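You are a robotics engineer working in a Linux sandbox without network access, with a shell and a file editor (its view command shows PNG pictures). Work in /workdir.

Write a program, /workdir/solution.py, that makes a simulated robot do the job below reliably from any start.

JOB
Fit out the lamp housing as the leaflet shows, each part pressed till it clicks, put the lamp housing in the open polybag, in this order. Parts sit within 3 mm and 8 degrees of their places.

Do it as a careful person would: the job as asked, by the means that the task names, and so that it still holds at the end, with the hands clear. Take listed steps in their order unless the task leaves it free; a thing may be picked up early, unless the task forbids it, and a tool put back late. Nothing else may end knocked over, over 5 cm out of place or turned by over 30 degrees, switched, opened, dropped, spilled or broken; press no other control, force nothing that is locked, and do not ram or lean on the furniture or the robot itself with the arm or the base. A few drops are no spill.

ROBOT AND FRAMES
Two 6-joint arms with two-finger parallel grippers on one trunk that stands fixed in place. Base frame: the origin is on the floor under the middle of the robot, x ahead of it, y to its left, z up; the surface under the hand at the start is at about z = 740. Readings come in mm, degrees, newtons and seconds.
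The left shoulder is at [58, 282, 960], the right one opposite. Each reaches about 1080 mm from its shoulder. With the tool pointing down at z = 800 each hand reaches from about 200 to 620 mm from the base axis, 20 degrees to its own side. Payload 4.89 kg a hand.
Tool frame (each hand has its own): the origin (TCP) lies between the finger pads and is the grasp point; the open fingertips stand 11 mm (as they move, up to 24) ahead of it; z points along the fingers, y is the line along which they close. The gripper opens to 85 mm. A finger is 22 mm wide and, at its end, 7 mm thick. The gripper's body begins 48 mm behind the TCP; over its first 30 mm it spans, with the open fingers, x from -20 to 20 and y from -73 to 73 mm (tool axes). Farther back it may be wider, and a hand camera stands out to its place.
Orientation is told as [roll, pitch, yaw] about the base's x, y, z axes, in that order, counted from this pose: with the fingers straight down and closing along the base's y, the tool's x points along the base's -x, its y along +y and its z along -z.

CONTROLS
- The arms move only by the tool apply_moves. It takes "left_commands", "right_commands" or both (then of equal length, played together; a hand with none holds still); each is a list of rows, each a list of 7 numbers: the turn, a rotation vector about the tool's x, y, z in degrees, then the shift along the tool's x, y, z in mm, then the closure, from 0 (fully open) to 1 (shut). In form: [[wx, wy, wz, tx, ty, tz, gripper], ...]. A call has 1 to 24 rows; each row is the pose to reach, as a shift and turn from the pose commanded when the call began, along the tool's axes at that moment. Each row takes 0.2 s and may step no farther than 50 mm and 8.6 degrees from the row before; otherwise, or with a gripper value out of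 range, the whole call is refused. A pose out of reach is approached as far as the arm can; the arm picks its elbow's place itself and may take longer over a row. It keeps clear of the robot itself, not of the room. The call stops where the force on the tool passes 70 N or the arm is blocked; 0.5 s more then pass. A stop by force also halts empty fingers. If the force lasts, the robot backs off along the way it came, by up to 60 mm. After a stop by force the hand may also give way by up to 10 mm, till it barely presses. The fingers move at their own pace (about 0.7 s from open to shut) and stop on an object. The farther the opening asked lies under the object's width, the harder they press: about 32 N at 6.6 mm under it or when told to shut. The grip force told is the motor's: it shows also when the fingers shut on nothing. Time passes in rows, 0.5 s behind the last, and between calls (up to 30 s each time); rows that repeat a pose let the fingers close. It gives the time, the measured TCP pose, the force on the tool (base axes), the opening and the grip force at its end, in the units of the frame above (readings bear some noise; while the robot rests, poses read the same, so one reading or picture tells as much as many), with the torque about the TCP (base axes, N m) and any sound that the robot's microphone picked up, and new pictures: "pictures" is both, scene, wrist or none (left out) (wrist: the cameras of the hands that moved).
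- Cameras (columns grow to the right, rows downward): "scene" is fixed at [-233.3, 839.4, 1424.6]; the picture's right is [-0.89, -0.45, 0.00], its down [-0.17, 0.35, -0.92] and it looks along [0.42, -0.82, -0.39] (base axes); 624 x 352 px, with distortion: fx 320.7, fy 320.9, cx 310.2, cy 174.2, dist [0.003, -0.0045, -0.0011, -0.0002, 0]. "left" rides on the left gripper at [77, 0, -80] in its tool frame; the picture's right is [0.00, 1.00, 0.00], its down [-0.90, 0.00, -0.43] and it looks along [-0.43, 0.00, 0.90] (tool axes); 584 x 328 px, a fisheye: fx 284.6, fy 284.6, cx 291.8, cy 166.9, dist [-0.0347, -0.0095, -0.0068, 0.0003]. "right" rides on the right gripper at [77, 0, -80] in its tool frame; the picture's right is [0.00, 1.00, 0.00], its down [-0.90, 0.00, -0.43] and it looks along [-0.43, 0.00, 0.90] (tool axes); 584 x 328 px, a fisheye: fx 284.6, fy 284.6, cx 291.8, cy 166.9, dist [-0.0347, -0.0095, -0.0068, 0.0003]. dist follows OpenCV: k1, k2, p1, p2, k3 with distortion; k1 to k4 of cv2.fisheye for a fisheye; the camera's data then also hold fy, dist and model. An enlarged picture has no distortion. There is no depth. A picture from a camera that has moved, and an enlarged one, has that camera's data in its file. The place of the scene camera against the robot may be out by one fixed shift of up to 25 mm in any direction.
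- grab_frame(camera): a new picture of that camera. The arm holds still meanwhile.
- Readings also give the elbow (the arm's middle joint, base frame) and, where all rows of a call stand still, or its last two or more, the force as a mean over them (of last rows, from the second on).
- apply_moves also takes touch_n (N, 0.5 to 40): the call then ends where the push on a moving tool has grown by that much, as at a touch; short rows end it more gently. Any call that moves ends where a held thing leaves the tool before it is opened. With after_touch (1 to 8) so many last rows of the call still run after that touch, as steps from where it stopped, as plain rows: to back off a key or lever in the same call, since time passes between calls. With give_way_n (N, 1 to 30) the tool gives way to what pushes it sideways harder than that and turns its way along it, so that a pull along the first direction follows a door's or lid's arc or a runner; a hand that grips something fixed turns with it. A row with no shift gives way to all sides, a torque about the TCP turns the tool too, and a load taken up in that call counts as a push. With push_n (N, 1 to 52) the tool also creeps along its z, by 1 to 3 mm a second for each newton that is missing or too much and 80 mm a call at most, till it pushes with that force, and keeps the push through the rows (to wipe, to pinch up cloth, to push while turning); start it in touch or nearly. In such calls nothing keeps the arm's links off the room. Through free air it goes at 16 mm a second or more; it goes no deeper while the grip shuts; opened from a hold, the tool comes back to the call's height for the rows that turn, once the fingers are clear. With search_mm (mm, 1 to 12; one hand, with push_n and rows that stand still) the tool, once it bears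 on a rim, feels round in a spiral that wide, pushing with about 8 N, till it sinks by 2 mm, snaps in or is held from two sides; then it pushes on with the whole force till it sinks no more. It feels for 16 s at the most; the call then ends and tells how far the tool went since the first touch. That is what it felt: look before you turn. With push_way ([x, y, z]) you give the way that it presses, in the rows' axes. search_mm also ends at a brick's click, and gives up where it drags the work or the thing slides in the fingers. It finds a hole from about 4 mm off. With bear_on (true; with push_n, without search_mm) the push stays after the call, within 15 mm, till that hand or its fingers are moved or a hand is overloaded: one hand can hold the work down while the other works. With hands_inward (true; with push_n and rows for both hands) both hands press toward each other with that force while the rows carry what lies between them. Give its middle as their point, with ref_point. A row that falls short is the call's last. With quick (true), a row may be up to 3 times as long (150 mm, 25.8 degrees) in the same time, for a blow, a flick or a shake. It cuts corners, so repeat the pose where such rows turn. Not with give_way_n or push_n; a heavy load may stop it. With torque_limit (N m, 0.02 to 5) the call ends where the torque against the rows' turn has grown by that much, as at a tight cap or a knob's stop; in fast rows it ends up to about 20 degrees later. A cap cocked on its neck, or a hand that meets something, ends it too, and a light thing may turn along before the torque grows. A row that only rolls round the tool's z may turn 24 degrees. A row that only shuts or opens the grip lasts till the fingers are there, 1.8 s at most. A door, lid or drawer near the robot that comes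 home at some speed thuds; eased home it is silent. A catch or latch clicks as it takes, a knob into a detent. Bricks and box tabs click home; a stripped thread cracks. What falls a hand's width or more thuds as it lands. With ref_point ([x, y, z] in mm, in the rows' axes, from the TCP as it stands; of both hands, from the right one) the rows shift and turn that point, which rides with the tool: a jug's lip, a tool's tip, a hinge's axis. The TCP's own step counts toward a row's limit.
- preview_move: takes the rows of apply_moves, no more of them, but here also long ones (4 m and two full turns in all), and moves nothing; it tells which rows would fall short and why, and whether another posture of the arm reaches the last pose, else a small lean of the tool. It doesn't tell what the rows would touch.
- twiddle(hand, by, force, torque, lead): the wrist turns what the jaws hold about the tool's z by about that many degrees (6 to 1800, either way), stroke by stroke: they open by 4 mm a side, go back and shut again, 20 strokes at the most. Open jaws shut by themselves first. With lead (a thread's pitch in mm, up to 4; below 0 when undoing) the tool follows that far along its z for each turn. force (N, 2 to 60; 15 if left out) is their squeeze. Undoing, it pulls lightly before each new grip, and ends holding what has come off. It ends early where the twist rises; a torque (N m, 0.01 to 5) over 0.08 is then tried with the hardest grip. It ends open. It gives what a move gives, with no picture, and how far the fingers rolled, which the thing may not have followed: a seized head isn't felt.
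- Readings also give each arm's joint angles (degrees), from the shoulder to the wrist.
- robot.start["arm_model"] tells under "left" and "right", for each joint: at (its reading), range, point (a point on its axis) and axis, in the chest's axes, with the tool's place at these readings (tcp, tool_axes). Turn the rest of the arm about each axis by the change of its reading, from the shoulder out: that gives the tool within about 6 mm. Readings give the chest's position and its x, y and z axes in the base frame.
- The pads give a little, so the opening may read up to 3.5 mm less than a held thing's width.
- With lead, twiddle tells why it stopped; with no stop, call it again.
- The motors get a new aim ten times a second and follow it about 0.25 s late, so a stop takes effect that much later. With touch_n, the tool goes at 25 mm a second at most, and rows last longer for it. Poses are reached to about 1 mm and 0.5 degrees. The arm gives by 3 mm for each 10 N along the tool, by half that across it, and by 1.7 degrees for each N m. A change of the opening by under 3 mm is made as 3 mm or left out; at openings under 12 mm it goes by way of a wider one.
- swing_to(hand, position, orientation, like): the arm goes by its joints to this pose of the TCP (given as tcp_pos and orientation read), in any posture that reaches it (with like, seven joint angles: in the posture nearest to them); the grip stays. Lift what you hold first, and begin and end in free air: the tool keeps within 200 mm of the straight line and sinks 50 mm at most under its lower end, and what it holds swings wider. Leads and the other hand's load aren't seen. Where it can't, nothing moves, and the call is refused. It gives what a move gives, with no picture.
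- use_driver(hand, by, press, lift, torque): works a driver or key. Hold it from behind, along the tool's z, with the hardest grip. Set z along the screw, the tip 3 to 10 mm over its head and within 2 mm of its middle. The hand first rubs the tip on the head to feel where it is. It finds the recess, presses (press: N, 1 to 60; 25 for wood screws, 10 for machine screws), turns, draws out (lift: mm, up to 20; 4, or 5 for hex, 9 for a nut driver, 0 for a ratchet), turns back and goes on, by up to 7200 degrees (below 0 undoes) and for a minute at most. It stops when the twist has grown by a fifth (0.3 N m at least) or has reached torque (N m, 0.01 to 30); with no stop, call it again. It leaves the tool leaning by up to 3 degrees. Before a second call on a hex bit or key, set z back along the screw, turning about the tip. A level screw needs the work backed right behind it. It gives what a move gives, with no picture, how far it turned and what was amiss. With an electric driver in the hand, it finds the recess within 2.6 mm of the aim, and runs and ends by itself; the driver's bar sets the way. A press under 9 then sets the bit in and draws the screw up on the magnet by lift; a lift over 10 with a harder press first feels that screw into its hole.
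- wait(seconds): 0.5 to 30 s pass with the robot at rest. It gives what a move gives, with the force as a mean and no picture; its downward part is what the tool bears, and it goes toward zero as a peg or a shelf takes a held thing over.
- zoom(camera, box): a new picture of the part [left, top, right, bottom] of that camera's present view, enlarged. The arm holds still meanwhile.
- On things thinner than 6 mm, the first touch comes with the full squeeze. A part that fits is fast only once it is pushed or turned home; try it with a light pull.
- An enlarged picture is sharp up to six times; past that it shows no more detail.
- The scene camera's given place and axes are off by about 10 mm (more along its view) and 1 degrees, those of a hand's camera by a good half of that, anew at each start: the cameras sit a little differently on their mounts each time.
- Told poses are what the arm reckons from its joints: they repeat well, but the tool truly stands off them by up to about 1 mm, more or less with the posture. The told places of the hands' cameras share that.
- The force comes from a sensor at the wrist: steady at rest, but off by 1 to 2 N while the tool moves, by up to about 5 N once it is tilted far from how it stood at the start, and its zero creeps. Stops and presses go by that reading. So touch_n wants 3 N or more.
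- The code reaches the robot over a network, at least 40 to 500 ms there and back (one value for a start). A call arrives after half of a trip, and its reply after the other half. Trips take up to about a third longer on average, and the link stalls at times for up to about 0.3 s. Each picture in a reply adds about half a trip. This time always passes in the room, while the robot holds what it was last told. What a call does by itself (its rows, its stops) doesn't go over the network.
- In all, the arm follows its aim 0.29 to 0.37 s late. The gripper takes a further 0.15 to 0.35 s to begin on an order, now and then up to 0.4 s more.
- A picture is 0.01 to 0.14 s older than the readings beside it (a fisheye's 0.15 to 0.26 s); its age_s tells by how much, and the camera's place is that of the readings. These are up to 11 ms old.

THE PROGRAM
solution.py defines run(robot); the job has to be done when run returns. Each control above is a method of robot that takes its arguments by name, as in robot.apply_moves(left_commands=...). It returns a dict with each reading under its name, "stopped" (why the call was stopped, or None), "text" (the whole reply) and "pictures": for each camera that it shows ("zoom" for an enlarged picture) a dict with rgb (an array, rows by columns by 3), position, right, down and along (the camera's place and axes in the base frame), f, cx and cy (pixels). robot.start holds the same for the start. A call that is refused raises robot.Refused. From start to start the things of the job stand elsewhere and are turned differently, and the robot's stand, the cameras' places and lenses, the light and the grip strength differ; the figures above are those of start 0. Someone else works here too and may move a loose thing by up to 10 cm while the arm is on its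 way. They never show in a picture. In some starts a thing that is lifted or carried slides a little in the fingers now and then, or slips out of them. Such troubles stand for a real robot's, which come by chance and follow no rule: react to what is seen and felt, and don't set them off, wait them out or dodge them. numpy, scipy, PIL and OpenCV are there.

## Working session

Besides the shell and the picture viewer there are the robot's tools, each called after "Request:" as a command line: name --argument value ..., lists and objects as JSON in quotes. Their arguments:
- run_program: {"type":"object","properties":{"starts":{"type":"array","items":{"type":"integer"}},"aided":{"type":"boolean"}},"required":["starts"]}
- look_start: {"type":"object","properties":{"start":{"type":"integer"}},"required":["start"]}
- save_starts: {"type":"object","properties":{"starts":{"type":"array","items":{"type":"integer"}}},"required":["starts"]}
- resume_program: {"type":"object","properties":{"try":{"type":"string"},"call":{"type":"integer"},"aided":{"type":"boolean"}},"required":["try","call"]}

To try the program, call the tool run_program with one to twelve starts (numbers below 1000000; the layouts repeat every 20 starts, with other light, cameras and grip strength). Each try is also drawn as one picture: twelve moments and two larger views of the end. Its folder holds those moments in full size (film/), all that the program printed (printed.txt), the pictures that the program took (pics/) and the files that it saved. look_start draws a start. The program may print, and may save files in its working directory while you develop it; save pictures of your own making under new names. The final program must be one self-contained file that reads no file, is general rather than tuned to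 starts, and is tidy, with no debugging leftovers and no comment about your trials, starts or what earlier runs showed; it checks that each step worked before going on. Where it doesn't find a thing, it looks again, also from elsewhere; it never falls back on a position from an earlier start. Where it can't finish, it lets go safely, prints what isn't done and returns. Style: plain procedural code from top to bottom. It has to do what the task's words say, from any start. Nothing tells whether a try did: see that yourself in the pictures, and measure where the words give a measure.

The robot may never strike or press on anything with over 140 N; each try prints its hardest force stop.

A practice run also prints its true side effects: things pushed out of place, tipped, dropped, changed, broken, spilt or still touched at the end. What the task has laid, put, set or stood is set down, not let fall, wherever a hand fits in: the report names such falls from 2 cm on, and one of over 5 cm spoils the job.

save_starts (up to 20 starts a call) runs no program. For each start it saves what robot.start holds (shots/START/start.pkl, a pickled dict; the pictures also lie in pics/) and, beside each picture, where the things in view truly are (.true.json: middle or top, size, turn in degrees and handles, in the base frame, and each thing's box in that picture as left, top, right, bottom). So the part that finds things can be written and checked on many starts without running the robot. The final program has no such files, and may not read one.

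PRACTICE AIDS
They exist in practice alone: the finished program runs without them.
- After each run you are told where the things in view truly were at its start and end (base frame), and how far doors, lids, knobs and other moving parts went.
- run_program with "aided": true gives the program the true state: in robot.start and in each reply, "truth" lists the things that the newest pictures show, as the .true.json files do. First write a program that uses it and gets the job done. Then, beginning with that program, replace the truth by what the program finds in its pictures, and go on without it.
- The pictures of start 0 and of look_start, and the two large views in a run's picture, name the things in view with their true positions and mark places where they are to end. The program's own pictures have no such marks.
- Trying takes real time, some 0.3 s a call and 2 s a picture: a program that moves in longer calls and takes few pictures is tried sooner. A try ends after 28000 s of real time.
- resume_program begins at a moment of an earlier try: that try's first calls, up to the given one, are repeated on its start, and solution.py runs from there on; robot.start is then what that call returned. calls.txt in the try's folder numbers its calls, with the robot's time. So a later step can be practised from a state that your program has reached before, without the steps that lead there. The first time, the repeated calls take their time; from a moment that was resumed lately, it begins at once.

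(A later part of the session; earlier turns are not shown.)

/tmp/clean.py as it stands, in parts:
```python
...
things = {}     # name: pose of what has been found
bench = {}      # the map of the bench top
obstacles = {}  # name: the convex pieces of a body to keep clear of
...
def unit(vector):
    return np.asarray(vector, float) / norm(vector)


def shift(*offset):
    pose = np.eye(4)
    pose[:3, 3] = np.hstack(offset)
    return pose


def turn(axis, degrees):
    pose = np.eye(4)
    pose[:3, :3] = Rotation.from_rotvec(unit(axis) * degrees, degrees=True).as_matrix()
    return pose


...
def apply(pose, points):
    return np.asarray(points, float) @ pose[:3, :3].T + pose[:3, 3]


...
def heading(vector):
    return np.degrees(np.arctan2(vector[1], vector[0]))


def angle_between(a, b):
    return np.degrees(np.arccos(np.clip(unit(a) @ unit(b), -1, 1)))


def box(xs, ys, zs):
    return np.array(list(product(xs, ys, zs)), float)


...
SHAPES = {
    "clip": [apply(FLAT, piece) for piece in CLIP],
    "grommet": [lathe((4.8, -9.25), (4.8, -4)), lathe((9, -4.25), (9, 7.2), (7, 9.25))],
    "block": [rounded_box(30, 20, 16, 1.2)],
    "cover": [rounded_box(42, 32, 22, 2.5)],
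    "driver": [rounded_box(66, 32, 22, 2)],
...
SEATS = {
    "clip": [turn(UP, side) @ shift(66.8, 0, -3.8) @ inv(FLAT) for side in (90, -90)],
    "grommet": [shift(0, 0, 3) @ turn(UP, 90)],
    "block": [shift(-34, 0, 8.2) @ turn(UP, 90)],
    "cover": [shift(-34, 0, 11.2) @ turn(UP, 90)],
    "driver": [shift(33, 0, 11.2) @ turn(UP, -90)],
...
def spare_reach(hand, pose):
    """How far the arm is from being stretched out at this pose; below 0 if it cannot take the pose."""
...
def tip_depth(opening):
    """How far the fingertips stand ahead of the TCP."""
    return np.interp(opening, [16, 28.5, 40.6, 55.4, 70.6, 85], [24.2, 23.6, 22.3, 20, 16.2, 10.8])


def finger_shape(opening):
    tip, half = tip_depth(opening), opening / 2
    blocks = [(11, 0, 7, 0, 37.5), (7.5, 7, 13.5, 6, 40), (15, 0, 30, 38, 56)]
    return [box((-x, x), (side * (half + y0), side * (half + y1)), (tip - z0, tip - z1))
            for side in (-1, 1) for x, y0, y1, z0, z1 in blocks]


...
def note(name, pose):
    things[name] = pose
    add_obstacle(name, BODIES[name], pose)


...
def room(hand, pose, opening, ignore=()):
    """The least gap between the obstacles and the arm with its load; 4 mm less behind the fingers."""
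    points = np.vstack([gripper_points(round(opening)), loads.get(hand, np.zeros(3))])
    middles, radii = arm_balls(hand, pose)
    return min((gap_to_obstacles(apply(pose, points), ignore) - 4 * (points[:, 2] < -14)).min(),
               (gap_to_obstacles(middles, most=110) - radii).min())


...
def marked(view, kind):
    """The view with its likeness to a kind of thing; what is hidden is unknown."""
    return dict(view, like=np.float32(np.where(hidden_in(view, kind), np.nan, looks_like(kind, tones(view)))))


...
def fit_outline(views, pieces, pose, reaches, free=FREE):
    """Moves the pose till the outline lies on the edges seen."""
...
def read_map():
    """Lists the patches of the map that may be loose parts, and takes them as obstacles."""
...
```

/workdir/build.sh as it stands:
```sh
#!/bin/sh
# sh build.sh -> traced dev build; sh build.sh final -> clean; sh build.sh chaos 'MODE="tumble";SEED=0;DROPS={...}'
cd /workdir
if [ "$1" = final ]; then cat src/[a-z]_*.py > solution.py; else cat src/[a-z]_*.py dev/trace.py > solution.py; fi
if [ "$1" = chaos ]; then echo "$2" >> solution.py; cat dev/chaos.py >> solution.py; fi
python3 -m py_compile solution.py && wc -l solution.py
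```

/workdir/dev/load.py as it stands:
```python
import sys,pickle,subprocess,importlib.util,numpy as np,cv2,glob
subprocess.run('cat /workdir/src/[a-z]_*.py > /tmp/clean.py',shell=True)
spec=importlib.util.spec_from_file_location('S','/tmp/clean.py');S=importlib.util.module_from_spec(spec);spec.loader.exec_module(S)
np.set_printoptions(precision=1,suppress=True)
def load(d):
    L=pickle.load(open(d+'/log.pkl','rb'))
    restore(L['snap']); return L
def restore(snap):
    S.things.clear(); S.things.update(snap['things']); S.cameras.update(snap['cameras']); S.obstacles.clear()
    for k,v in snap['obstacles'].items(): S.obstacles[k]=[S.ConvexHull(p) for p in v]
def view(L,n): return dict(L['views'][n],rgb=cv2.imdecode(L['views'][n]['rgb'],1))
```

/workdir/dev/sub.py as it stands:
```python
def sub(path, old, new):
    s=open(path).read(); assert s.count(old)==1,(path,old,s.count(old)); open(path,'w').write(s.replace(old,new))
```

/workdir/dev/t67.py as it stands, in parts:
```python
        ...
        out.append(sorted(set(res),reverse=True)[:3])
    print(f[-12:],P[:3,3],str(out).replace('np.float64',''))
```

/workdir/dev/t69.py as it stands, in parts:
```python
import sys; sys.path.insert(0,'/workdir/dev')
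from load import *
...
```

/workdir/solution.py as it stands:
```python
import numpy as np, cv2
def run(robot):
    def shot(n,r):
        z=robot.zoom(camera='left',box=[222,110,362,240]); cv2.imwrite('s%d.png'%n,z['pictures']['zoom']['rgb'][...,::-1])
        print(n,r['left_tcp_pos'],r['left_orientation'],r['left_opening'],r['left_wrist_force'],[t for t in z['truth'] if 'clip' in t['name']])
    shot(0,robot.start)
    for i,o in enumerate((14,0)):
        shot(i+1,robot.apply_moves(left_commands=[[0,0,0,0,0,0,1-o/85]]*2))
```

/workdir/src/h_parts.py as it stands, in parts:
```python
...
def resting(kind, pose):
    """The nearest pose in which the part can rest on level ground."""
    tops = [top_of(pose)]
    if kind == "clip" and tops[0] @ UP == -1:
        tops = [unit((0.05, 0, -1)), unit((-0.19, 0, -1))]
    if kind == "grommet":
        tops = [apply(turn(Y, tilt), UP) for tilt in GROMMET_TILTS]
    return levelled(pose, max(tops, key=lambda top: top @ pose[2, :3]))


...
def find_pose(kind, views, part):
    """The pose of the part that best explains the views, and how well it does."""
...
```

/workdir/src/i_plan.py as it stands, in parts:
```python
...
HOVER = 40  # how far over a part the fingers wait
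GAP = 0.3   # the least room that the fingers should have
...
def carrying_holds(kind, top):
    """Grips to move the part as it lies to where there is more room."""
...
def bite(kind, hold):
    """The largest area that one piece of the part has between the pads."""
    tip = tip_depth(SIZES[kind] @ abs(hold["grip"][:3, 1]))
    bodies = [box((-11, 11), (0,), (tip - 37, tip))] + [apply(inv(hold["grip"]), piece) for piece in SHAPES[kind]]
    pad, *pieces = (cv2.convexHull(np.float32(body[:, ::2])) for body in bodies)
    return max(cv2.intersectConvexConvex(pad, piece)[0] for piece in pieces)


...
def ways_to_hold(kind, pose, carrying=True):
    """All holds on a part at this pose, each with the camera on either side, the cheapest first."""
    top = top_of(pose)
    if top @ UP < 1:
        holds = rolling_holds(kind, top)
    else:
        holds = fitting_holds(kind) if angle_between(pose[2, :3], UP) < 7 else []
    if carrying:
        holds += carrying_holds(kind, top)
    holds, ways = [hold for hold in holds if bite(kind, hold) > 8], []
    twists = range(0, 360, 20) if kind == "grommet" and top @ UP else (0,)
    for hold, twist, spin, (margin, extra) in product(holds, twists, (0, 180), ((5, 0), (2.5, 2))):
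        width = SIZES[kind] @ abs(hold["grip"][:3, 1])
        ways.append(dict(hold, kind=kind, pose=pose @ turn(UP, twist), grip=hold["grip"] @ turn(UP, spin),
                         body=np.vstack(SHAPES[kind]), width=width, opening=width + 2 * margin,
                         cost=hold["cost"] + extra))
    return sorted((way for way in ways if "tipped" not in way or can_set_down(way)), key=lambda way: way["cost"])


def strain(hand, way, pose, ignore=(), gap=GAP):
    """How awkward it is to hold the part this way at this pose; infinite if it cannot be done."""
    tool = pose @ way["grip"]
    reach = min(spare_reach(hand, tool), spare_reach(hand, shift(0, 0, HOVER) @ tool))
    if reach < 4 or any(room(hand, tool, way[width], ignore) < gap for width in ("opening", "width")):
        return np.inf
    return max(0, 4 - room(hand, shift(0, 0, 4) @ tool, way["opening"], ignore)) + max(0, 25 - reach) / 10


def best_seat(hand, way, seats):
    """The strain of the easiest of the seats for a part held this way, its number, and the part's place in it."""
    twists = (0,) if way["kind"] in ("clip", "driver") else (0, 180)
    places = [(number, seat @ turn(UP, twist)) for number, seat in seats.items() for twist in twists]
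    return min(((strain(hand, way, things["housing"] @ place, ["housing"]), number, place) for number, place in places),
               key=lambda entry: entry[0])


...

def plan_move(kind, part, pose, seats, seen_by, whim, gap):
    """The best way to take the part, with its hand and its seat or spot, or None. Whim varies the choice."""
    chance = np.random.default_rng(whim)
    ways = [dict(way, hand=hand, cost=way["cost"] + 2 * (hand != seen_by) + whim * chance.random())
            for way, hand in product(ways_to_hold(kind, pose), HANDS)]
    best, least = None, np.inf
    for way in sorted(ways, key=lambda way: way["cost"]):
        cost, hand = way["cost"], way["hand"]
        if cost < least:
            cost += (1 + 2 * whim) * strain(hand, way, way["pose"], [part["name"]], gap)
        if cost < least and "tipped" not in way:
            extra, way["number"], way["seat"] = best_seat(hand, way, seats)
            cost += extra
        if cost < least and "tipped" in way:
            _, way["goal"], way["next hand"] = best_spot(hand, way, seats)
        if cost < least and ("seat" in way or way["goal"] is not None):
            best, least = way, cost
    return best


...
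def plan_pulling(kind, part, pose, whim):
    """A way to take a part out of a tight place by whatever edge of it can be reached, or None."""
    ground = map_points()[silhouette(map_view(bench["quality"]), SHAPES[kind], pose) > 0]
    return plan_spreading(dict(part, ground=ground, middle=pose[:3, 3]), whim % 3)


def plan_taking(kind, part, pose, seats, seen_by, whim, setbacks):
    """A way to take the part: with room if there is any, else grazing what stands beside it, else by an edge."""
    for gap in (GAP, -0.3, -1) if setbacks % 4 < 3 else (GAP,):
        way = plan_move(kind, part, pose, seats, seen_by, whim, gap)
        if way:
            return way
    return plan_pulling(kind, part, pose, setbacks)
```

Request:
resume_program --try "067_start11" --call 56 --aided true

```text
start 11: the program ran to its end; ended at 123 s after 5 calls; force stops 0; side effects: bag clip is still touched; picture: runs/069_start11/film.png
truly, at the start (base frame, mm): spring clip middle [711.0, 401.0, 747.0], turned 14.0 degrees; spring clip middle [563.0, 389.0, 743.0], turned -83.0 degrees; cable grommet middle [747.0, 320.0, 749.0], turned 126.0 degrees; terminal block middle [544.0, 448.0, 748.0], turned 152.0 degrees; terminal cover middle [724.0, 259.0, 751.0], turned -166.0 degrees; lamp driver middle [763.0, 523.0, 751.0], turned -27.0 degrees; lamp housing middle [712.0, 100.0, 802.0], turned -90.0 degrees; open polybag middle [712.0, -190.0, 779.0]
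truly, at the end (base frame, mm): spring clip middle [711.0, 401.0, 747.0], turned 14.0 degrees; spring clip middle [563.0, 388.0, 743.0], turned -96.0 degrees; cable grommet middle [747.0, 320.0, 749.0], turned 126.0 degrees; terminal block middle [544.0, 448.0, 748.0], turned 152.0 degrees; terminal cover middle [724.0, 259.0, 751.0], turned -166.0 degrees; lamp driver middle [763.0, 523.0, 751.0], turned -27.0 degrees; lamp housing middle [712.0, 100.0, 802.0], turned -90.0 degrees; open polybag middle [712.0, -190.0, 779.0]; leaflet middle [947.0, 192.0, 873.0], turned -92.0 degrees
0 [559.4, 413.8, 770.6] [0.2, 34.4, 97.2] 19.2 [-0.1, 0.9, 0.8] [{'name': 'spring clip', 'centre': [711.0, 401.0, 747.0], 'size': [26.0, 14.0, 31.0], 'yaw': 14.0, 'tilt': 90, 'foot_top_z': [740.0, 754.0]}, {'name': 'spring clip', 'centre': [563.0, 389.0, 743.0], 'size': [26.0, 14.0, 31.0], 'yaw': -83.0, 'tilt': 122, 'foot_top_z': [724.0, 762.0]}]
1 [559.4, 413.8, 770.7] [0.2, 34.4, 97.2] 14.4 [-0.3, 0.7, 0.6] [{'name': 'spring clip', 'centre': [711.0, 401.0, 747.0], 'size': [26.0, 14.0, 31.0], 'yaw': 14.0, 'tilt': 90, 'foot_top_z': [740.0, 754.0]}, {'name': 'spring clip', 'centre': [562.0, 389.0, 743.0], 'size': [26.0, 14.0, 31.0], 'yaw': -83.0, 'tilt': 122, 'foot_top_z': [724.0, 762.0]}]
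2 [559.4, 414.3, 771.3] [0.1, 34.5, 97.1] 0.0 [0.1, 0.8, 3.8] [{'name': 'spring clip', 'centre': [711.0, 401.0, 747.0], 'size': [26.0, 14.0, 31.0], 'yaw': 14.0, 'tilt': 90, 'foot_top_z': [740.0, 754.0]}, {'name': 'spring clip', 'centre': [563.0, 388.0, 743.0], 'size': [26.0, 14.0, 31.0], 'yaw': -96.0, 'tilt': 123, 'foot_top_z': [724.0, 763.0]}]
```

```bash
cd /workdir; python3 -c "
import cv2,numpy as np
ims=[cv2.imread('runs/069_start11/s%d.png'%i) for i in range(3)]
cv2.imwrite('v/m.png',np.hstack(ims)); print(ims[0].shape)"
```

```text
(584, 584, 3)
```

View /workdir/v/m.png

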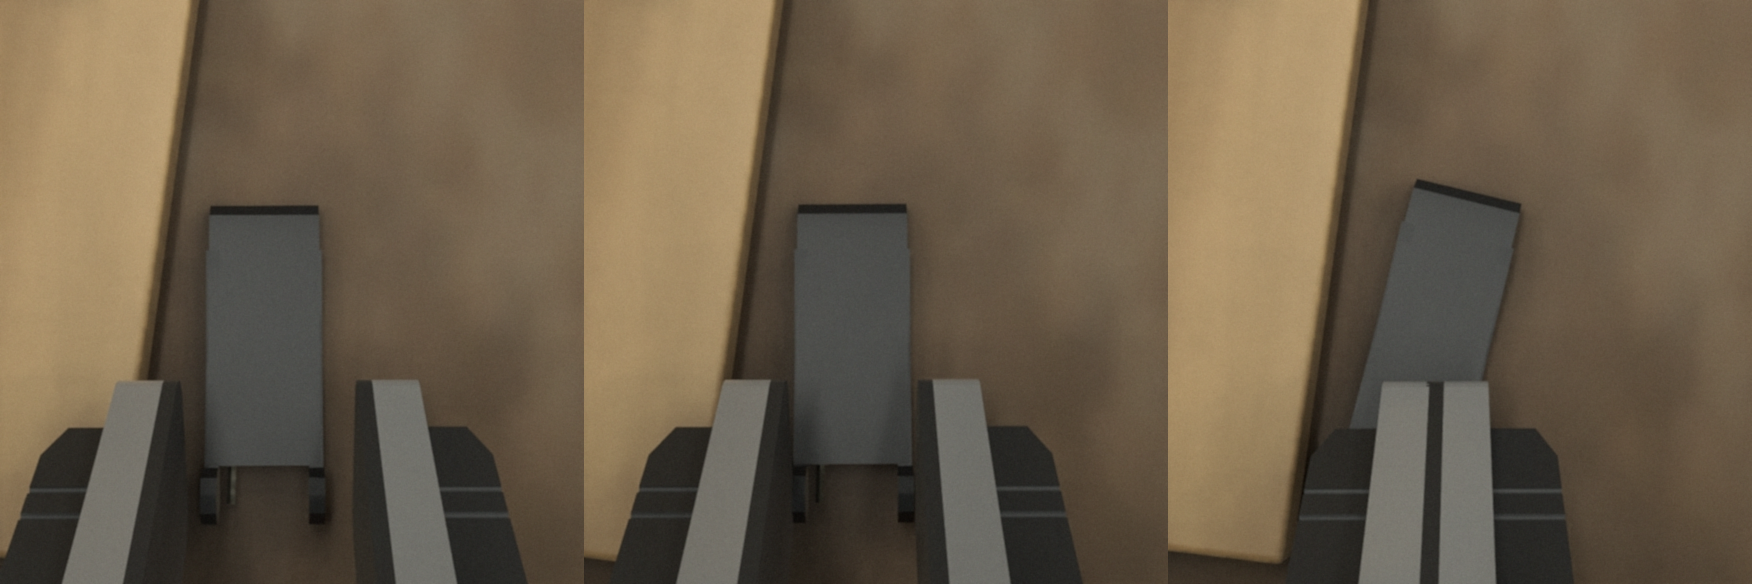

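```bash
cd /workdir; cat > dev/t70.py <<'E'
import sys; sys.path.insert(0,'/workdir/dev')
from load import *
from numpy.linalg import inv
def depth(kind,w):
    tip=S.tip_depth(w['width']); out=[]
    for piece in S.SHAPES[kind]:
        p=S.apply(inv(w['grip']),piece)
        pad=cv2.convexHull(np.float32(S.box((-11,11),(0,),(tip-37,tip))[:,::2])); a,poly=cv2.intersectConvexConvex(pad,cv2.convexHull(np.float32(p[:,::2])))
        out.append((min(tip-p[:,2].min(),11-p[:,0].min(),p[:,0].max()+11),a))
    return out
L=pickle.load(open('/workdir/runs/067_start11/log.pkl','rb'))
_,kind,ns,part,sc,P,snap=[e for e in L['events'] if e[0]=='pose'][0]; restore(snap)
ims=[];seen=set()
for w in S.ways_to_hold(kind,P):
    T=w['pose']@w['grip']
    if S.spare_reach('left',T)<4: continue
    r=min(S.room('left',T,w[k],[part['name']]) for k in ('opening','width'))
    key=(round(w['cost'],2),round(S.angle_between(T[:3,2],-S.UP)))
    if r>-1.2 and key not in seen:
        seen.add(key); d=depth(kind,w)
        txt='c%.1f t%.0f r%.1f b%.0f d%.1f'%(w['cost'],key[1],r,S.bite(kind,w),max(d)[0]); print(txt,[(round(a,1),round(b)) for a,b in d[:3]+d[6:]])
        F=inv(S.shift(P[:2,3],S.TABLE)@S.turn(S.UP,S.heading(P[:3,0])))
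        im=np.full((170,380,3),255,np.uint8); px=lambda p:np.int32(np.c_[230+6*p[:,0],150-6*p[:,2]])
        cv2.fillConvexPoly(im,cv2.convexHull(px(S.apply(F@T,S.finger_shape(w['width'])[0]))),(190,190,190))
        for piece in S.SHAPES['clip']: cv2.polylines(im,[cv2.convexHull(px(S.apply(F@P,piece)))],True,(0,0,0))
        cv2.line(im,(0,150),(640,150),(0,0,255)); cv2.putText(im,txt,(130,15),0,0.5,(200,0,0)); ims.append(im)
ims=ims[:16]; ims+=[ims[0]*0]*(-len(ims)%4)
cv2.imwrite('/workdir/v/m.png',np.vstack([np.hstack(ims[i:i+4]) for i in range(0,len(ims),4)]))
E
python3 dev/t70.py | sed 's/np.float64//g'
```

```text
c6.0 t50 r-0.9 b12 d7.3 [((1.0), 3), ((7.3), 12), ((-3.7), 0), ((7.3), 8), ((-3.7), 0), ((-16.2), 0)]
c6.7 t42 r-1.1 b10 d8.5 [((0.3), 0), ((8.5), 10), ((-3.7), 0), ((6.3), 7), ((-3.7), 0), ((-15.0), 0)]
c16.0 t11 r-0.7 b44 d6.7 [((6.7), 33), ((4.6), 44), ((-2.5), 0), ((4.6), 19), ((-2.5), 0), ((-17.2), 0)]
c16.3 t36 r-0.9 b16 d5.8 [((0.5), 1), ((5.8), 16), ((-1.5), 0), ((5.8), 10), ((-1.5), 0), ((-14.4), 0)]
c16.8 t11 r-0.7 b33 d6.7 [((6.7), 33), ((4.6), 22), ((-8.5), 0), ((4.6), 9), ((-8.5), 0), ((-23.2), 0)]
c17.0 t36 r-0.5 b15 d8.3 [((3.1), 15), ((8.3), 9), ((-6.9), 0), ((5.1), 7), ((-6.9), 0), ((-19.9), 0)]
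c17.0 t14 r-0.7 b23 d4.4 [((4.4), 23), ((1.4), 4), ((-3.1), 0), ((0.7), 1), ((-3.1), 0), ((-9.2), 0)]
c17.8 t36 r0.2 b30 d5.6 [((5.6), 30), ((3.3), 3), ((-12.3), 0), ((-0.4), 0), ((-12.3), 0), ((-25.3), 0)]
c17.8 t14 r0.2 b21 d3.9 [((3.9), 21), ((-1.2), 0), ((-5.6), 0), ((-1.8), 0), ((-5.6), 0), ((-14.6), 0)]
c18.0 t11 r-0.8 b22 d4.2 [((4.2), 22), ((2.1), 1), ((-8.5), 0), ((2.1), 1), ((-8.5), 0), ((-23.2), 0)]
c18.3 t14 r-0.1 b11 d3.4 [((3.4), 11), ((-0.9), 0), ((-5.4), 0), ((-1.6), 0), ((-5.4), 0), ((-10.0), 0)]
c19.0 t36 r0.1 b14 d3.3 [((3.3), 14), ((2.3), 0), ((-13.4), 0), ((-1.4), 0), ((-13.4), 0), ((-26.4), 0)]
c19.3 t34 r-0.7 b17 d3.9 [((3.3), 17), ((3.9), 4), ((-6.8), 0), ((1.6), 3), ((-6.8), 0), ((-16.5), 0)]
c20.0 t56 r0.1 b26 d4.9 [((4.9), 26), ((0.8), 1), ((-10.0), 0), ((-1.6), 0), ((-10.0), 0), ((-19.6), 0)]
c20.0 t34 r0.4 b19 d3.8 [((3.8), 19), ((-0.3), 0), ((-11.1), 0), ((-2.7), 0), ((-11.1), 0), ((-20.7), 0)]
c21.0 t49 r-1.0 b13 d7.0 [((0.4), 1), ((7.0), 13), ((-2.9), 0), ((7.0), 9), ((-2.9), 0), ((-15.2), 0)]
c21.8 t49 r-0.2 b17 d6.5 [((3.4), 17), ((6.5), 6), ((-8.1), 0), ((3.1), 5), ((-8.1), 0), ((-20.4), 0)]
c22.5 t49 r0.5 b25 d4.5 [((4.5), 25), ((1.3), 1), ((-13.3), 0), ((-2.1), 0), ((-13.3), 0), ((-25.6), 0)]
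```

View /workdir/v/m.png

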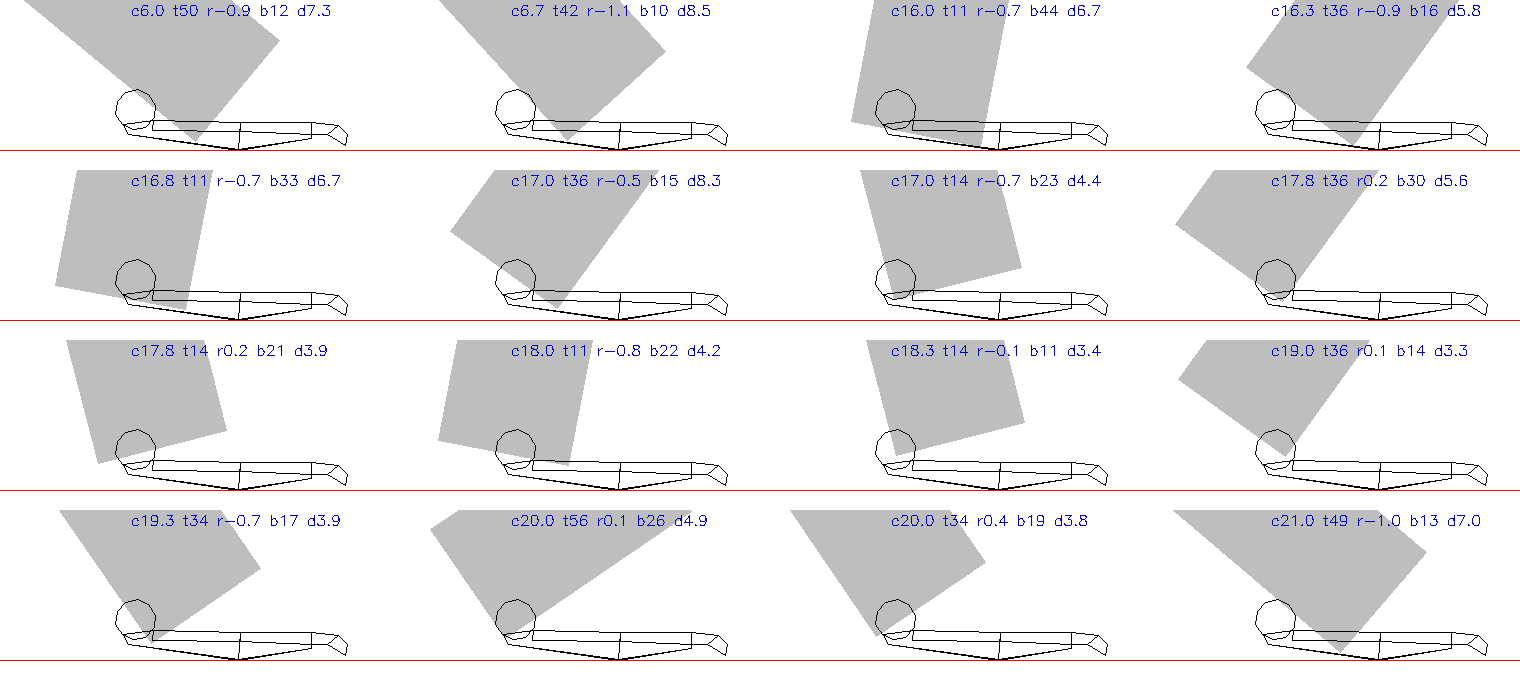

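```bash
cd /workdir; python3 - <<'E'
import sys; sys.path.insert(0,'dev')
from sub import sub
p='src/i_plan.py'
sub(p,'''    if carrying:
        holds += carrying_holds(kind, top)
    holds, ways = [hold for hold in holds if bite(kind, hold) > 8], []
''','''    holds, ways = [hold for hold in holds if bite(kind, hold) > 8], []
    if carrying:
        holds += [hold for hold in carrying_holds(kind, top) if bite(kind, hold) > 28]
''')
s=open(p).read(); a=s.index('def strain'); b=s.index('def best_seat')
open(p,'w').write(s[:a]+'''def strain(hand, way, pose, ignore=(), least_gap=GAP):
    """How awkward it is to hold the part this way at this pose; infinite if it cannot be done."""
    tool = pose @ way["grip"]
    reach = min(spare_reach(hand, tool), spare_reach(hand, shift(0, 0, HOVER) @ tool))
    gap = min(room(hand, tool, way[width], ignore) for width in ("opening", "width")) if reach > 4 else -np.inf
    if gap < least_gap:
        return np.inf
    gap_above = room(hand, shift(0, 0, 4) @ tool, way["opening"], ignore)
    return 20 * max(0, GAP - gap) + max(0, 4 - gap_above) + max(0, 25 - reach) / 10


'''+s[b:])
sub(p,'whim, gap):','whim, least_gap):')
sub(p,'[part["name"]], gap)','[part["name"]], least_gap)')
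sub(p,'''    for gap in (GAP, -0.3, -1) if setbacks % 4 < 3 else (GAP,):
        way = plan_move(kind, part, pose, seats, seen_by, whim, gap)
        if way:
            return way
    return plan_pulling(kind, part, pose, setbacks)
''','''    way = plan_move(kind, part, pose, seats, seen_by, whim, GAP)
    if way is None and setbacks % 4 < 3:
        way = plan_move(kind, part, pose, seats, seen_by, whim, -1)
    return way or plan_pulling(kind, part, pose, setbacks)
''')
sub('src/h_parts.py','unit((-0.19, 0, -1))','unit((-0.17, 0, -1))')
E
python3 - <<'E'
import json,glob
for f in sorted(glob.glob('/workdir/shots/*/pics/*scene.true.json')):
    d=json.load(open(f)); d=d if isinstance(d,list) else d.get('things',d)
    print(f.split('/')[3],[(t['centre'][2],t.get('tilt')) for t in d if 'clip' in t['name']],end='; ')
E
cat > dev/t71.py <<'E'
# replan all logged clip poses near the rack
import sys; sys.path.insert(0,'/workdir/dev')
from load import *
from numpy.linalg import inv
import time
for f in sorted(glob.glob('/workdir/runs/0[4-6]*_start*')):
    if int(f.split('start')[1])%20!=11 or f.split('/')[-1][:3] in('061','062','063','064','065','066'): continue
    try: L=pickle.load(open(f+'/log.pkl','rb'))
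    except Exception: continue
    ev=[e for e in L['events'] if e[0]=='pose' and e[1]=='clip' and np.linalg.norm(e[5][:2,3]-(563,389))<4]
    if not ev: continue
    _,kind,ns,part,sc,P,snap=ev[0]; restore(snap); R=S.things['rack']
    S.bench.update({k:(np.float32(v) if k in('tones','quality') else v) for k,v in L['bench'].items()}); keep=dict(S.obstacles); S.bench.pop('parts',None); S.read_map()
    S.obstacles.clear(); S.obstacles.update(keep)
    S.note('rack',S.fit_outline([S.marked(view(L,n),'rack') for n in ns],S.BOARD,R,(2,1.5,1,1),S.SLIDING))
    sc2,P=S.find_pose(kind,[S.marked(view(L,n),kind) for n in ns],part); t=time.time()
    w=S.plan_taking(kind,part,P,dict(enumerate(S.SEATS[kind])),'left',0,0); T=w['pose']@w['grip']
    print(f[-12:],'%.2f %.2f'%(sc,sc2),P[:3,3],P[2,:3]*100,'cost %.1f tilt %.0f open %.0f+%.0f bite %.0f'%(w['cost'],S.angle_between(T[:3,2],-S.UP),w['width'],w['opening']-w['width'],S.bite(kind,w)),'room %.1f'%S.room(w['hand'],T,w['opening'],[part['name']]),'%.1fs'%(time.time()-t),flush=True)
E
python3 dev/t71.py
```

```text
0 [(747.0, 135), (747.0, 90)]; 1 [(747.0, 90), (747.0, 90)]; 10 [(747.0, 90), (748.0, 63)]; 11 [(747.0, 90), (743.0, 122)]; 12 [(747.0, 90), (747.0, 90)]; 13 [(747.0, 90), (747.0, 90)]; 14 [(747.0, 90), (745.0, 117)]; 15 [(755.0, 90), (747.0, 90)]; 16 [(747.0, 90), (747.0, 90)]; 17 [(751.0, 122), (747.0, 90)]; 18 [(745.0, 125), (747.0, 90)]; 19 [(747.0, 90), (747.0, 90)]; 2 [(747.0, 90), (747.0, 90)]; 3 [(755.0, 90), (747.0, 90)]; 4 [(755.0, 90), (747.0, 90)]; 5 [(747.0, 90), (747.0, 90)]; 6 [(747.0, 90), (747.0, 90)]; 7 [(747.0, 90), (747.0, 90)]; 8 [(747.0, 90), (747.0, 90)]; 9 [(747.0, 90), (747.0, 137)]; 041_start111 0.93 0.93 [562.2 388.1 743.3] [-16.    1.1 -98.7] cost 17.8 tilt 34 open 14+5 bite 30 room -0.1 2.9s
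043_start131 0.92 0.92 [562.2 389.5 743.4] [-15.7   1.8 -98.7] cost 17.8 tilt 34 open 14+5 bite 30 room -0.1 2.0s
046_start151 0.93 0.93 [562.7 388.7 743.4] [-16.8   2.5 -98.5] cost 17.8 tilt 35 open 14+5 bite 30 room 0.0 1.9s
051_start171 0.88 0.88 [562.5 389.6 743.3] [-16.8  -0.  -98.6] cost 17.8 tilt 35 open 14+5 bite 30 room 0.3 1.5s
055_start191 0.88 0.89 [562.6 389.5 743.3] [-16.8   0.  -98.6] cost 17.8 tilt 35 open 14+5 bite 30 room 0.3 3.5s
057_start211 0.93 0.90 [561.2 389.3 743.3] [-16.8   0.  -98.6] cost 17.8 tilt 35 open 14+5 bite 30 room 0.3 2.3s
059_start231 0.88 0.88 [563.2 388.8 743.3] [-16.8  -0.  -98.6] cost 17.8 tilt 35 open 14+5 bite 30 room -0.0 1.9s
/060_start11 0.93 0.93 [562.8 390.4 743.4] [-16.2   2.  -98.7] cost 17.8 tilt 34 open 14+5 bite 30 room -0.1 1.8s
/067_start11 0.90 0.89 [562.4 390.5 743.3] [-16.8  -0.  -98.6] cost 17.8 tilt 35 open 14+5 bite 30 room 0.2 3.3s
067_start251 0.89 0.89 [563.1 390.  743.3] [-16.8   0.  -98.6] cost 17.8 tilt 35 open 14+5 bite 30 room -0.0 3.4s
067_start271 0.93 0.93 [563.4 388.9 743.5] [-17.    3.3 -98.5] cost 17.8 tilt 35 open 14+5 bite 30 room -0.1 2.8s
067_start291 0.93 0.93 [563.1 389.3 743.4] [-16.    2.7 -98.7] cost 17.8 tilt 34 open 14+5 bite 30 room -0.3 1.9s
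067_start311 0.93 0.93 [562.7 389.4 743.4] [-16.3   1.5 -98.6] cost 17.8 tilt 34 open 14+5 bite 30 room -0.1 2.5s
```

```bash
cd /workdir; sh build.sh; cp -r src /tmp/src_070
```

```text
1811 solution.py
```

Request:
run_program --starts '[11,251,331,351,371,391,260,250,274,277,278,244]'

```text
start 11: the program ran to its end; ended at 690 s after 350 calls; force stops 0; side effects: none; picture: runs/070_start11/film.png
truly, at the start (base frame, mm): spring clip middle [711.0, 401.0, 747.0], turned 14.0 degrees; spring clip middle [563.0, 389.0, 743.0], turned -83.0 degrees; cable grommet middle [747.0, 320.0, 749.0], turned 126.0 degrees; terminal block middle [544.0, 448.0, 748.0], turned 152.0 degrees; terminal cover middle [724.0, 259.0, 751.0], turned -166.0 degrees; lamp driver middle [763.0, 523.0, 751.0], turned -27.0 degrees; lamp housing middle [712.0, 100.0, 802.0], turned -90.0 degrees; open polybag middle [712.0, -190.0, 779.0]
truly, at the end (base frame, mm): spring clip middle [717.0, -111.0, 765.0], turned 91.0 degrees; spring clip middle [717.0, -265.0, 765.0], turned -90.0 degrees; cable grommet middle [717.0, -188.0, 783.0], turned 166.0 degrees; terminal block middle [683.0, -188.0, 789.0], turned -90.0 degrees; terminal cover middle [683.0, -188.0, 792.0], turned -89.0 degrees; lamp driver middle [750.0, -188.0, 792.0], turned -90.0 degrees; lamp housing middle [717.0, -188.0, 772.0], turned -90.0 degrees; open polybag middle [712.0, -190.0, 778.0]

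start 251: the program ran to its end; ended at 672 s after 349 calls; force stops 0; side effects: none; picture: runs/070_start251/film.png
truly, at the start (base frame, mm): spring clip middle [711.0, 401.0, 747.0], turned 14.0 degrees; spring clip middle [563.0, 389.0, 743.0], turned -83.0 degrees; cable grommet middle [747.0, 320.0, 749.0], turned 126.0 degrees; terminal block middle [544.0, 448.0, 748.0], turned 152.0 degrees; terminal cover middle [724.0, 258.0, 751.0], turned -166.0 degrees; lamp driver middle [763.0, 523.0, 751.0], turned -27.0 degrees; lamp housing middle [712.0, 100.0, 802.0], turned -90.0 degrees; open polybag middle [712.0, -190.0, 779.0]
truly, at the end (base frame, mm): spring clip middle [714.0, -264.0, 765.0], turned -90.0 degrees; spring clip middle [713.0, -110.0, 765.0], turned 90.0 degrees; cable grommet middle [714.0, -187.0, 783.0], turned -166.0 degrees; terminal block middle [680.0, -187.0, 789.0], turned 90.0 degrees; terminal cover middle [680.0, -187.0, 792.0], turned -90.0 degrees; lamp driver middle [747.0, -187.0, 792.0], turned -90.0 degrees; lamp housing middle [714.0, -187.0, 772.0], turned -90.0 degrees; open polybag middle [712.0, -190.0, 778.0]

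start 331: the program ran to its end; ended at 1068 s after 513 calls; force stops 0; side effects: none; picture: runs/070_start331/film.png
truly, at the start (base frame, mm): spring clip middle [711.0, 401.0, 747.0], turned 14.0 degrees; spring clip middle [563.0, 389.0, 743.0], turned -83.0 degrees; cable grommet middle [747.0, 320.0, 749.0], turned 126.0 degrees; terminal block middle [544.0, 448.0, 748.0], turned 152.0 degrees; terminal cover middle [724.0, 258.0, 751.0], turned -166.0 degrees; lamp driver middle [763.0, 523.0, 751.0], turned -27.0 degrees; lamp housing middle [712.0, 100.0, 802.0], turned -90.0 degrees; open polybag middle [712.0, -190.0, 779.0]
truly, at the end (base frame, mm): spring clip middle [716.0, -264.0, 765.0], turned -90.0 degrees; spring clip middle [716.0, -110.0, 765.0], turned 89.0 degrees; cable grommet middle [716.0, -187.0, 783.0], turned 132.0 degrees; terminal block middle [682.0, -186.0, 789.0], turned -90.0 degrees; terminal cover middle [682.0, -186.0, 792.0], turned -90.0 degrees; lamp driver middle [749.0, -187.0, 792.0], turned -90.0 degrees; lamp housing middle [716.0, -187.0, 772.0], turned -90.0 degrees; open polybag middle [712.0, -190.0, 778.0]

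start 351: the program ran to its end; ended at 859 s after 411 calls; force stops 0; side effects: none; picture: runs/070_start351/film.png
truly, at the start (base frame, mm): spring clip middle [711.0, 401.0, 747.0], turned 14.0 degrees; spring clip middle [563.0, 389.0, 743.0], turned -83.0 degrees; cable grommet middle [747.0, 320.0, 749.0], turned 126.0 degrees; terminal block middle [544.0, 448.0, 748.0], turned 152.0 degrees; terminal cover middle [724.0, 258.0, 751.0], turned -166.0 degrees; lamp driver middle [763.0, 523.0, 751.0], turned -27.0 degrees; lamp housing middle [712.0, 100.0, 802.0], turned -90.0 degrees; open polybag middle [712.0, -190.0, 779.0]
truly, at the end (base frame, mm): spring clip middle [718.0, -266.0, 765.0], turned -90.0 degrees; spring clip middle [718.0, -112.0, 765.0], turned 89.0 degrees; cable grommet middle [718.0, -189.0, 783.0], turned 161.0 degrees; terminal block middle [684.0, -189.0, 789.0], turned 90.0 degrees; terminal cover middle [684.0, -189.0, 792.0], turned -90.0 degrees; lamp driver middle [751.0, -189.0, 792.0], turned -90.0 degrees; lamp housing middle [718.0, -189.0, 772.0], turned -90.0 degrees; open polybag middle [712.0, -190.0, 778.0]

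start 371: the program ran to its end; ended at 664 s after 348 calls; force stops 0; side effects: none; picture: runs/070_start371/film.png
truly, at the start (base frame, mm): spring clip middle [711.0, 401.0, 747.0], turned 14.0 degrees; spring clip middle [563.0, 389.0, 743.0], turned -83.0 degrees; cable grommet middle [747.0, 320.0, 749.0], turned 126.0 degrees; terminal block middle [544.0, 448.0, 748.0], turned 152.0 degrees; terminal cover middle [724.0, 258.0, 751.0], turned -166.0 degrees; lamp driver middle [763.0, 523.0, 751.0], turned -27.0 degrees; lamp housing middle [712.0, 100.0, 802.0], turned -90.0 degrees; open polybag middle [712.0, -190.0, 779.0]
truly, at the end (base frame, mm): spring clip middle [718.0, -115.0, 765.0], turned 90.0 degrees; spring clip middle [718.0, -269.0, 765.0], turned -90.0 degrees; cable grommet middle [718.0, -192.0, 783.0], turned 172.0 degrees; terminal block middle [684.0, -192.0, 789.0], turned 90.0 degrees; terminal cover middle [684.0, -192.0, 792.0], turned -90.0 degrees; lamp driver middle [751.0, -192.0, 792.0], turned -90.0 degrees; lamp housing middle [718.0, -192.0, 772.0], turned -90.0 degrees; open polybag middle [712.0, -190.0, 778.0]

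start 391: the program ran to its end; ended at 696 s after 362 calls; force stops 0; side effects: none; picture: runs/070_start391/film.png
truly, at the start (base frame, mm): spring clip middle [711.0, 401.0, 747.0], turned 14.0 degrees; spring clip middle [563.0, 389.0, 743.0], turned -83.0 degrees; cable grommet middle [747.0, 320.0, 749.0], turned 126.0 degrees; terminal block middle [544.0, 448.0, 748.0], turned 152.0 degrees; terminal cover middle [724.0, 258.0, 751.0], turned -166.0 degrees; lamp driver middle [763.0, 523.0, 751.0], turned -27.0 degrees; lamp housing middle [712.0, 100.0, 802.0], turned -90.0 degrees; open polybag middle [712.0, -190.0, 779.0]
truly, at the end (base frame, mm): spring clip middle [719.0, -110.0, 765.0], turned 89.0 degrees; spring clip middle [718.0, -264.0, 765.0], turned -90.0 degrees; cable grommet middle [719.0, -187.0, 783.0], turned 107.0 degrees; terminal block middle [685.0, -186.0, 789.0], turned 90.0 degrees; terminal cover middle [685.0, -186.0, 792.0], turned -90.0 degrees; lamp driver middle [752.0, -187.0, 792.0], turned -90.0 degrees; lamp housing middle [719.0, -187.0, 772.0], turned -90.0 degrees; open polybag middle [712.0, -190.0, 778.0]

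start 260: the program ran to its end; ended at 892 s after 412 calls; force stops 0; side effects: none; picture: runs/070_start260/film.png
truly, at the start (base frame, mm): spring clip middle [637.0, 334.0, 747.0], turned -128.0 degrees; spring clip middle [560.0, 12.0, 747.0], turned -160.0 degrees; cable grommet middle [842.0, 174.0, 749.0], turned -3.0 degrees; terminal block middle [537.0, 101.0, 748.0], turned 16.0 degrees; terminal cover middle [748.0, 328.0, 751.0], turned 179.0 degrees; lamp driver middle [784.0, 206.0, 751.0], turned -82.0 degrees; lamp housing middle [712.0, 0.0, 802.0], turned -90.0 degrees; open polybag middle [712.0, -290.0, 779.0]
truly, at the end (base frame, mm): spring clip middle [710.0, -216.0, 765.0], turned 90.0 degrees; spring clip middle [710.0, -370.0, 765.0], turned -90.0 degrees; cable grommet middle [710.0, -293.0, 783.0], turned 79.0 degrees; terminal block middle [676.0, -293.0, 789.0], turned 90.0 degrees; terminal cover middle [676.0, -293.0, 792.0], turned -90.0 degrees; lamp driver middle [743.0, -293.0, 792.0], turned -90.0 degrees; lamp housing middle [710.0, -293.0, 772.0], turned -90.0 degrees; open polybag middle [712.0, -290.0, 778.0]

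start 250: the program ran to its end; ended at 766 s after 367 calls; force stops 0; side effects: none; picture: runs/070_start250/film.png
truly, at the start (base frame, mm): spring clip middle [857.0, 65.0, 747.0], turned -165.0 degrees; spring clip middle [572.0, 307.0, 748.0], turned 36.0 degrees; cable grommet middle [773.0, 322.0, 749.0], turned 28.0 degrees; terminal block middle [656.0, 363.0, 748.0], turned -87.0 degrees; terminal cover middle [766.0, 184.0, 751.0], turned -106.0 degrees; lamp driver middle [557.0, 103.0, 751.0], turned 78.0 degrees; lamp housing middle [712.0, 0.0, 802.0], turned -90.0 degrees; open polybag middle [712.0, -290.0, 779.0]
truly, at the end (base frame, mm): spring clip middle [710.0, -363.0, 765.0], turned -90.0 degrees; spring clip middle [710.0, -209.0, 765.0], turned 90.0 degrees; cable grommet middle [710.0, -286.0, 783.0], turned 91.0 degrees; terminal block middle [676.0, -286.0, 789.0], turned -90.0 degrees; terminal cover middle [676.0, -286.0, 792.0], turned -90.0 degrees; lamp driver middle [743.0, -286.0, 792.0], turned -90.0 degrees; lamp housing middle [710.0, -286.0, 772.0], turned -90.0 degrees; open polybag middle [712.0, -290.0, 778.0]

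start 274: the program ran to its end; ended at 684 s after 349 calls; force stops 0; side effects: none; picture: runs/070_start274/film.png
truly, at the start (base frame, mm): spring clip middle [865.0, 58.0, 747.0], turned -43.0 degrees; spring clip middle [539.0, 235.0, 745.0], turned 131.0 degrees; cable grommet middle [892.0, 158.0, 749.0], turned 9.0 degrees; terminal block middle [615.0, 39.0, 748.0], turned -36.0 degrees; terminal cover middle [677.0, 85.0, 751.0], turned 143.0 degrees; lamp driver middle [755.0, 142.0, 751.0], turned -76.0 degrees; lamp housing middle [662.0, -100.0, 802.0], turned -90.0 degrees; open polybag middle [662.0, -390.0, 779.0]
truly, at the end (base frame, mm): spring clip middle [659.0, -309.0, 765.0], turned 90.0 degrees; spring clip middle [660.0, -463.0, 765.0], turned -91.0 degrees; cable grommet middle [660.0, -386.0, 783.0], turned 111.0 degrees; terminal block middle [626.0, -387.0, 789.0], turned -90.0 degrees; terminal cover middle [626.0, -387.0, 792.0], turned 90.0 degrees; lamp driver middle [693.0, -386.0, 792.0], turned -90.0 degrees; lamp housing middle [660.0, -386.0, 772.0], turned -90.0 degrees; open polybag middle [662.0, -390.0, 778.0]

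start 277: the program ran to its end; ended at 895 s after 399 calls; force stops 0; side effects: none; picture: runs/070_start277/film.png
truly, at the start (base frame, mm): spring clip middle [490.0, 112.0, 751.0], turned 126.0 degrees; spring clip middle [759.0, 174.0, 747.0], turned -47.0 degrees; cable grommet middle [452.0, -125.0, 749.0], turned 59.0 degrees; terminal block middle [671.0, 155.0, 748.0], turned -112.0 degrees; terminal cover middle [793.0, 291.0, 751.0], turned 4.0 degrees; lamp driver middle [697.0, 67.0, 751.0], turned -32.0 degrees; lamp housing middle [612.0, -100.0, 802.0], turned -90.0 degrees; open polybag middle [612.0, -390.0, 779.0]
truly, at the end (base frame, mm): spring clip middle [609.0, -310.0, 765.0], turned 90.0 degrees; spring clip middle [609.0, -464.0, 765.0], turned -90.0 degrees; cable grommet middle [609.0, -387.0, 783.0], turned 122.0 degrees; terminal block middle [575.0, -387.0, 789.0], turned -90.0 degrees; terminal cover middle [575.0, -387.0, 792.0], turned 90.0 degrees; lamp driver middle [642.0, -387.0, 792.0], turned -90.0 degrees; lamp housing middle [609.0, -387.0, 772.0], turned -90.0 degrees; open polybag middle [612.0, -390.0, 778.0]

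start 278: the program ran to its end; ended at 823 s after 382 calls; force stops 0; side effects: none; picture: runs/070_start278/film.png
truly, at the start (base frame, mm): spring clip middle [545.0, 286.0, 745.0], turned -56.0 degrees; spring clip middle [759.0, 148.0, 747.0], turned -7.0 degrees; cable grommet middle [645.0, 284.0, 749.0], turned 16.0 degrees; terminal block middle [703.0, 315.0, 748.0], turned -79.0 degrees; terminal cover middle [518.0, -49.0, 751.0], turned -58.0 degrees; lamp driver middle [664.0, 131.0, 751.0], turned 103.0 degrees; lamp housing middle [662.0, -50.0, 802.0], turned -90.0 degrees; open polybag middle [662.0, -340.0, 779.0]; leaflet middle [942.0, -37.0, 873.0], turned -79.0 degrees
truly, at the end (base frame, mm): spring clip middle [666.0, -414.0, 765.0], turned -90.0 degrees; spring clip middle [667.0, -260.0, 765.0], turned 89.0 degrees; cable grommet middle [666.0, -337.0, 783.0], turned 104.0 degrees; terminal block middle [632.0, -337.0, 789.0], turned -90.0 degrees; terminal cover middle [632.0, -337.0, 792.0], turned -90.0 degrees; lamp driver middle [699.0, -337.0, 792.0], turned -90.0 degrees; lamp housing middle [666.0, -337.0, 772.0], turned -90.0 degrees; open polybag middle [662.0, -340.0, 778.0]

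start 244: the program ran to its end; ended at 826 s after 404 calls; force stops 0; side effects: none; picture: runs/070_start244/film.png
truly, at the start (base frame, mm): spring clip middle [619.0, 307.0, 755.0], turned 153.0 degrees; spring clip middle [699.0, 328.0, 747.0], turned 15.0 degrees; cable grommet middle [893.0, 392.0, 749.0], turned -12.0 degrees; terminal block middle [590.0, 125.0, 748.0], turned -136.0 degrees; terminal cover middle [725.0, 411.0, 751.0], turned -28.0 degrees; lamp driver middle [714.0, 225.0, 751.0], turned 151.0 degrees; lamp housing middle [712.0, 50.0, 802.0], turned -90.0 degrees; open polybag middle [712.0, -240.0, 779.0]
truly, at the end (base frame, mm): spring clip middle [714.0, -315.0, 765.0], turned -90.0 degrees; spring clip middle [713.0, -161.0, 765.0], turned 90.0 degrees; cable grommet middle [713.0, -238.0, 783.0], turned 56.0 degrees; terminal block middle [679.0, -238.0, 789.0], turned -90.0 degrees; terminal cover middle [679.0, -238.0, 792.0], turned -90.0 degrees; lamp driver middle [746.0, -238.0, 792.0], turned -90.0 degrees; lamp housing middle [713.0, -238.0, 772.0], turned -90.0 degrees; open polybag middle [713.0, -240.0, 778.0]
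```

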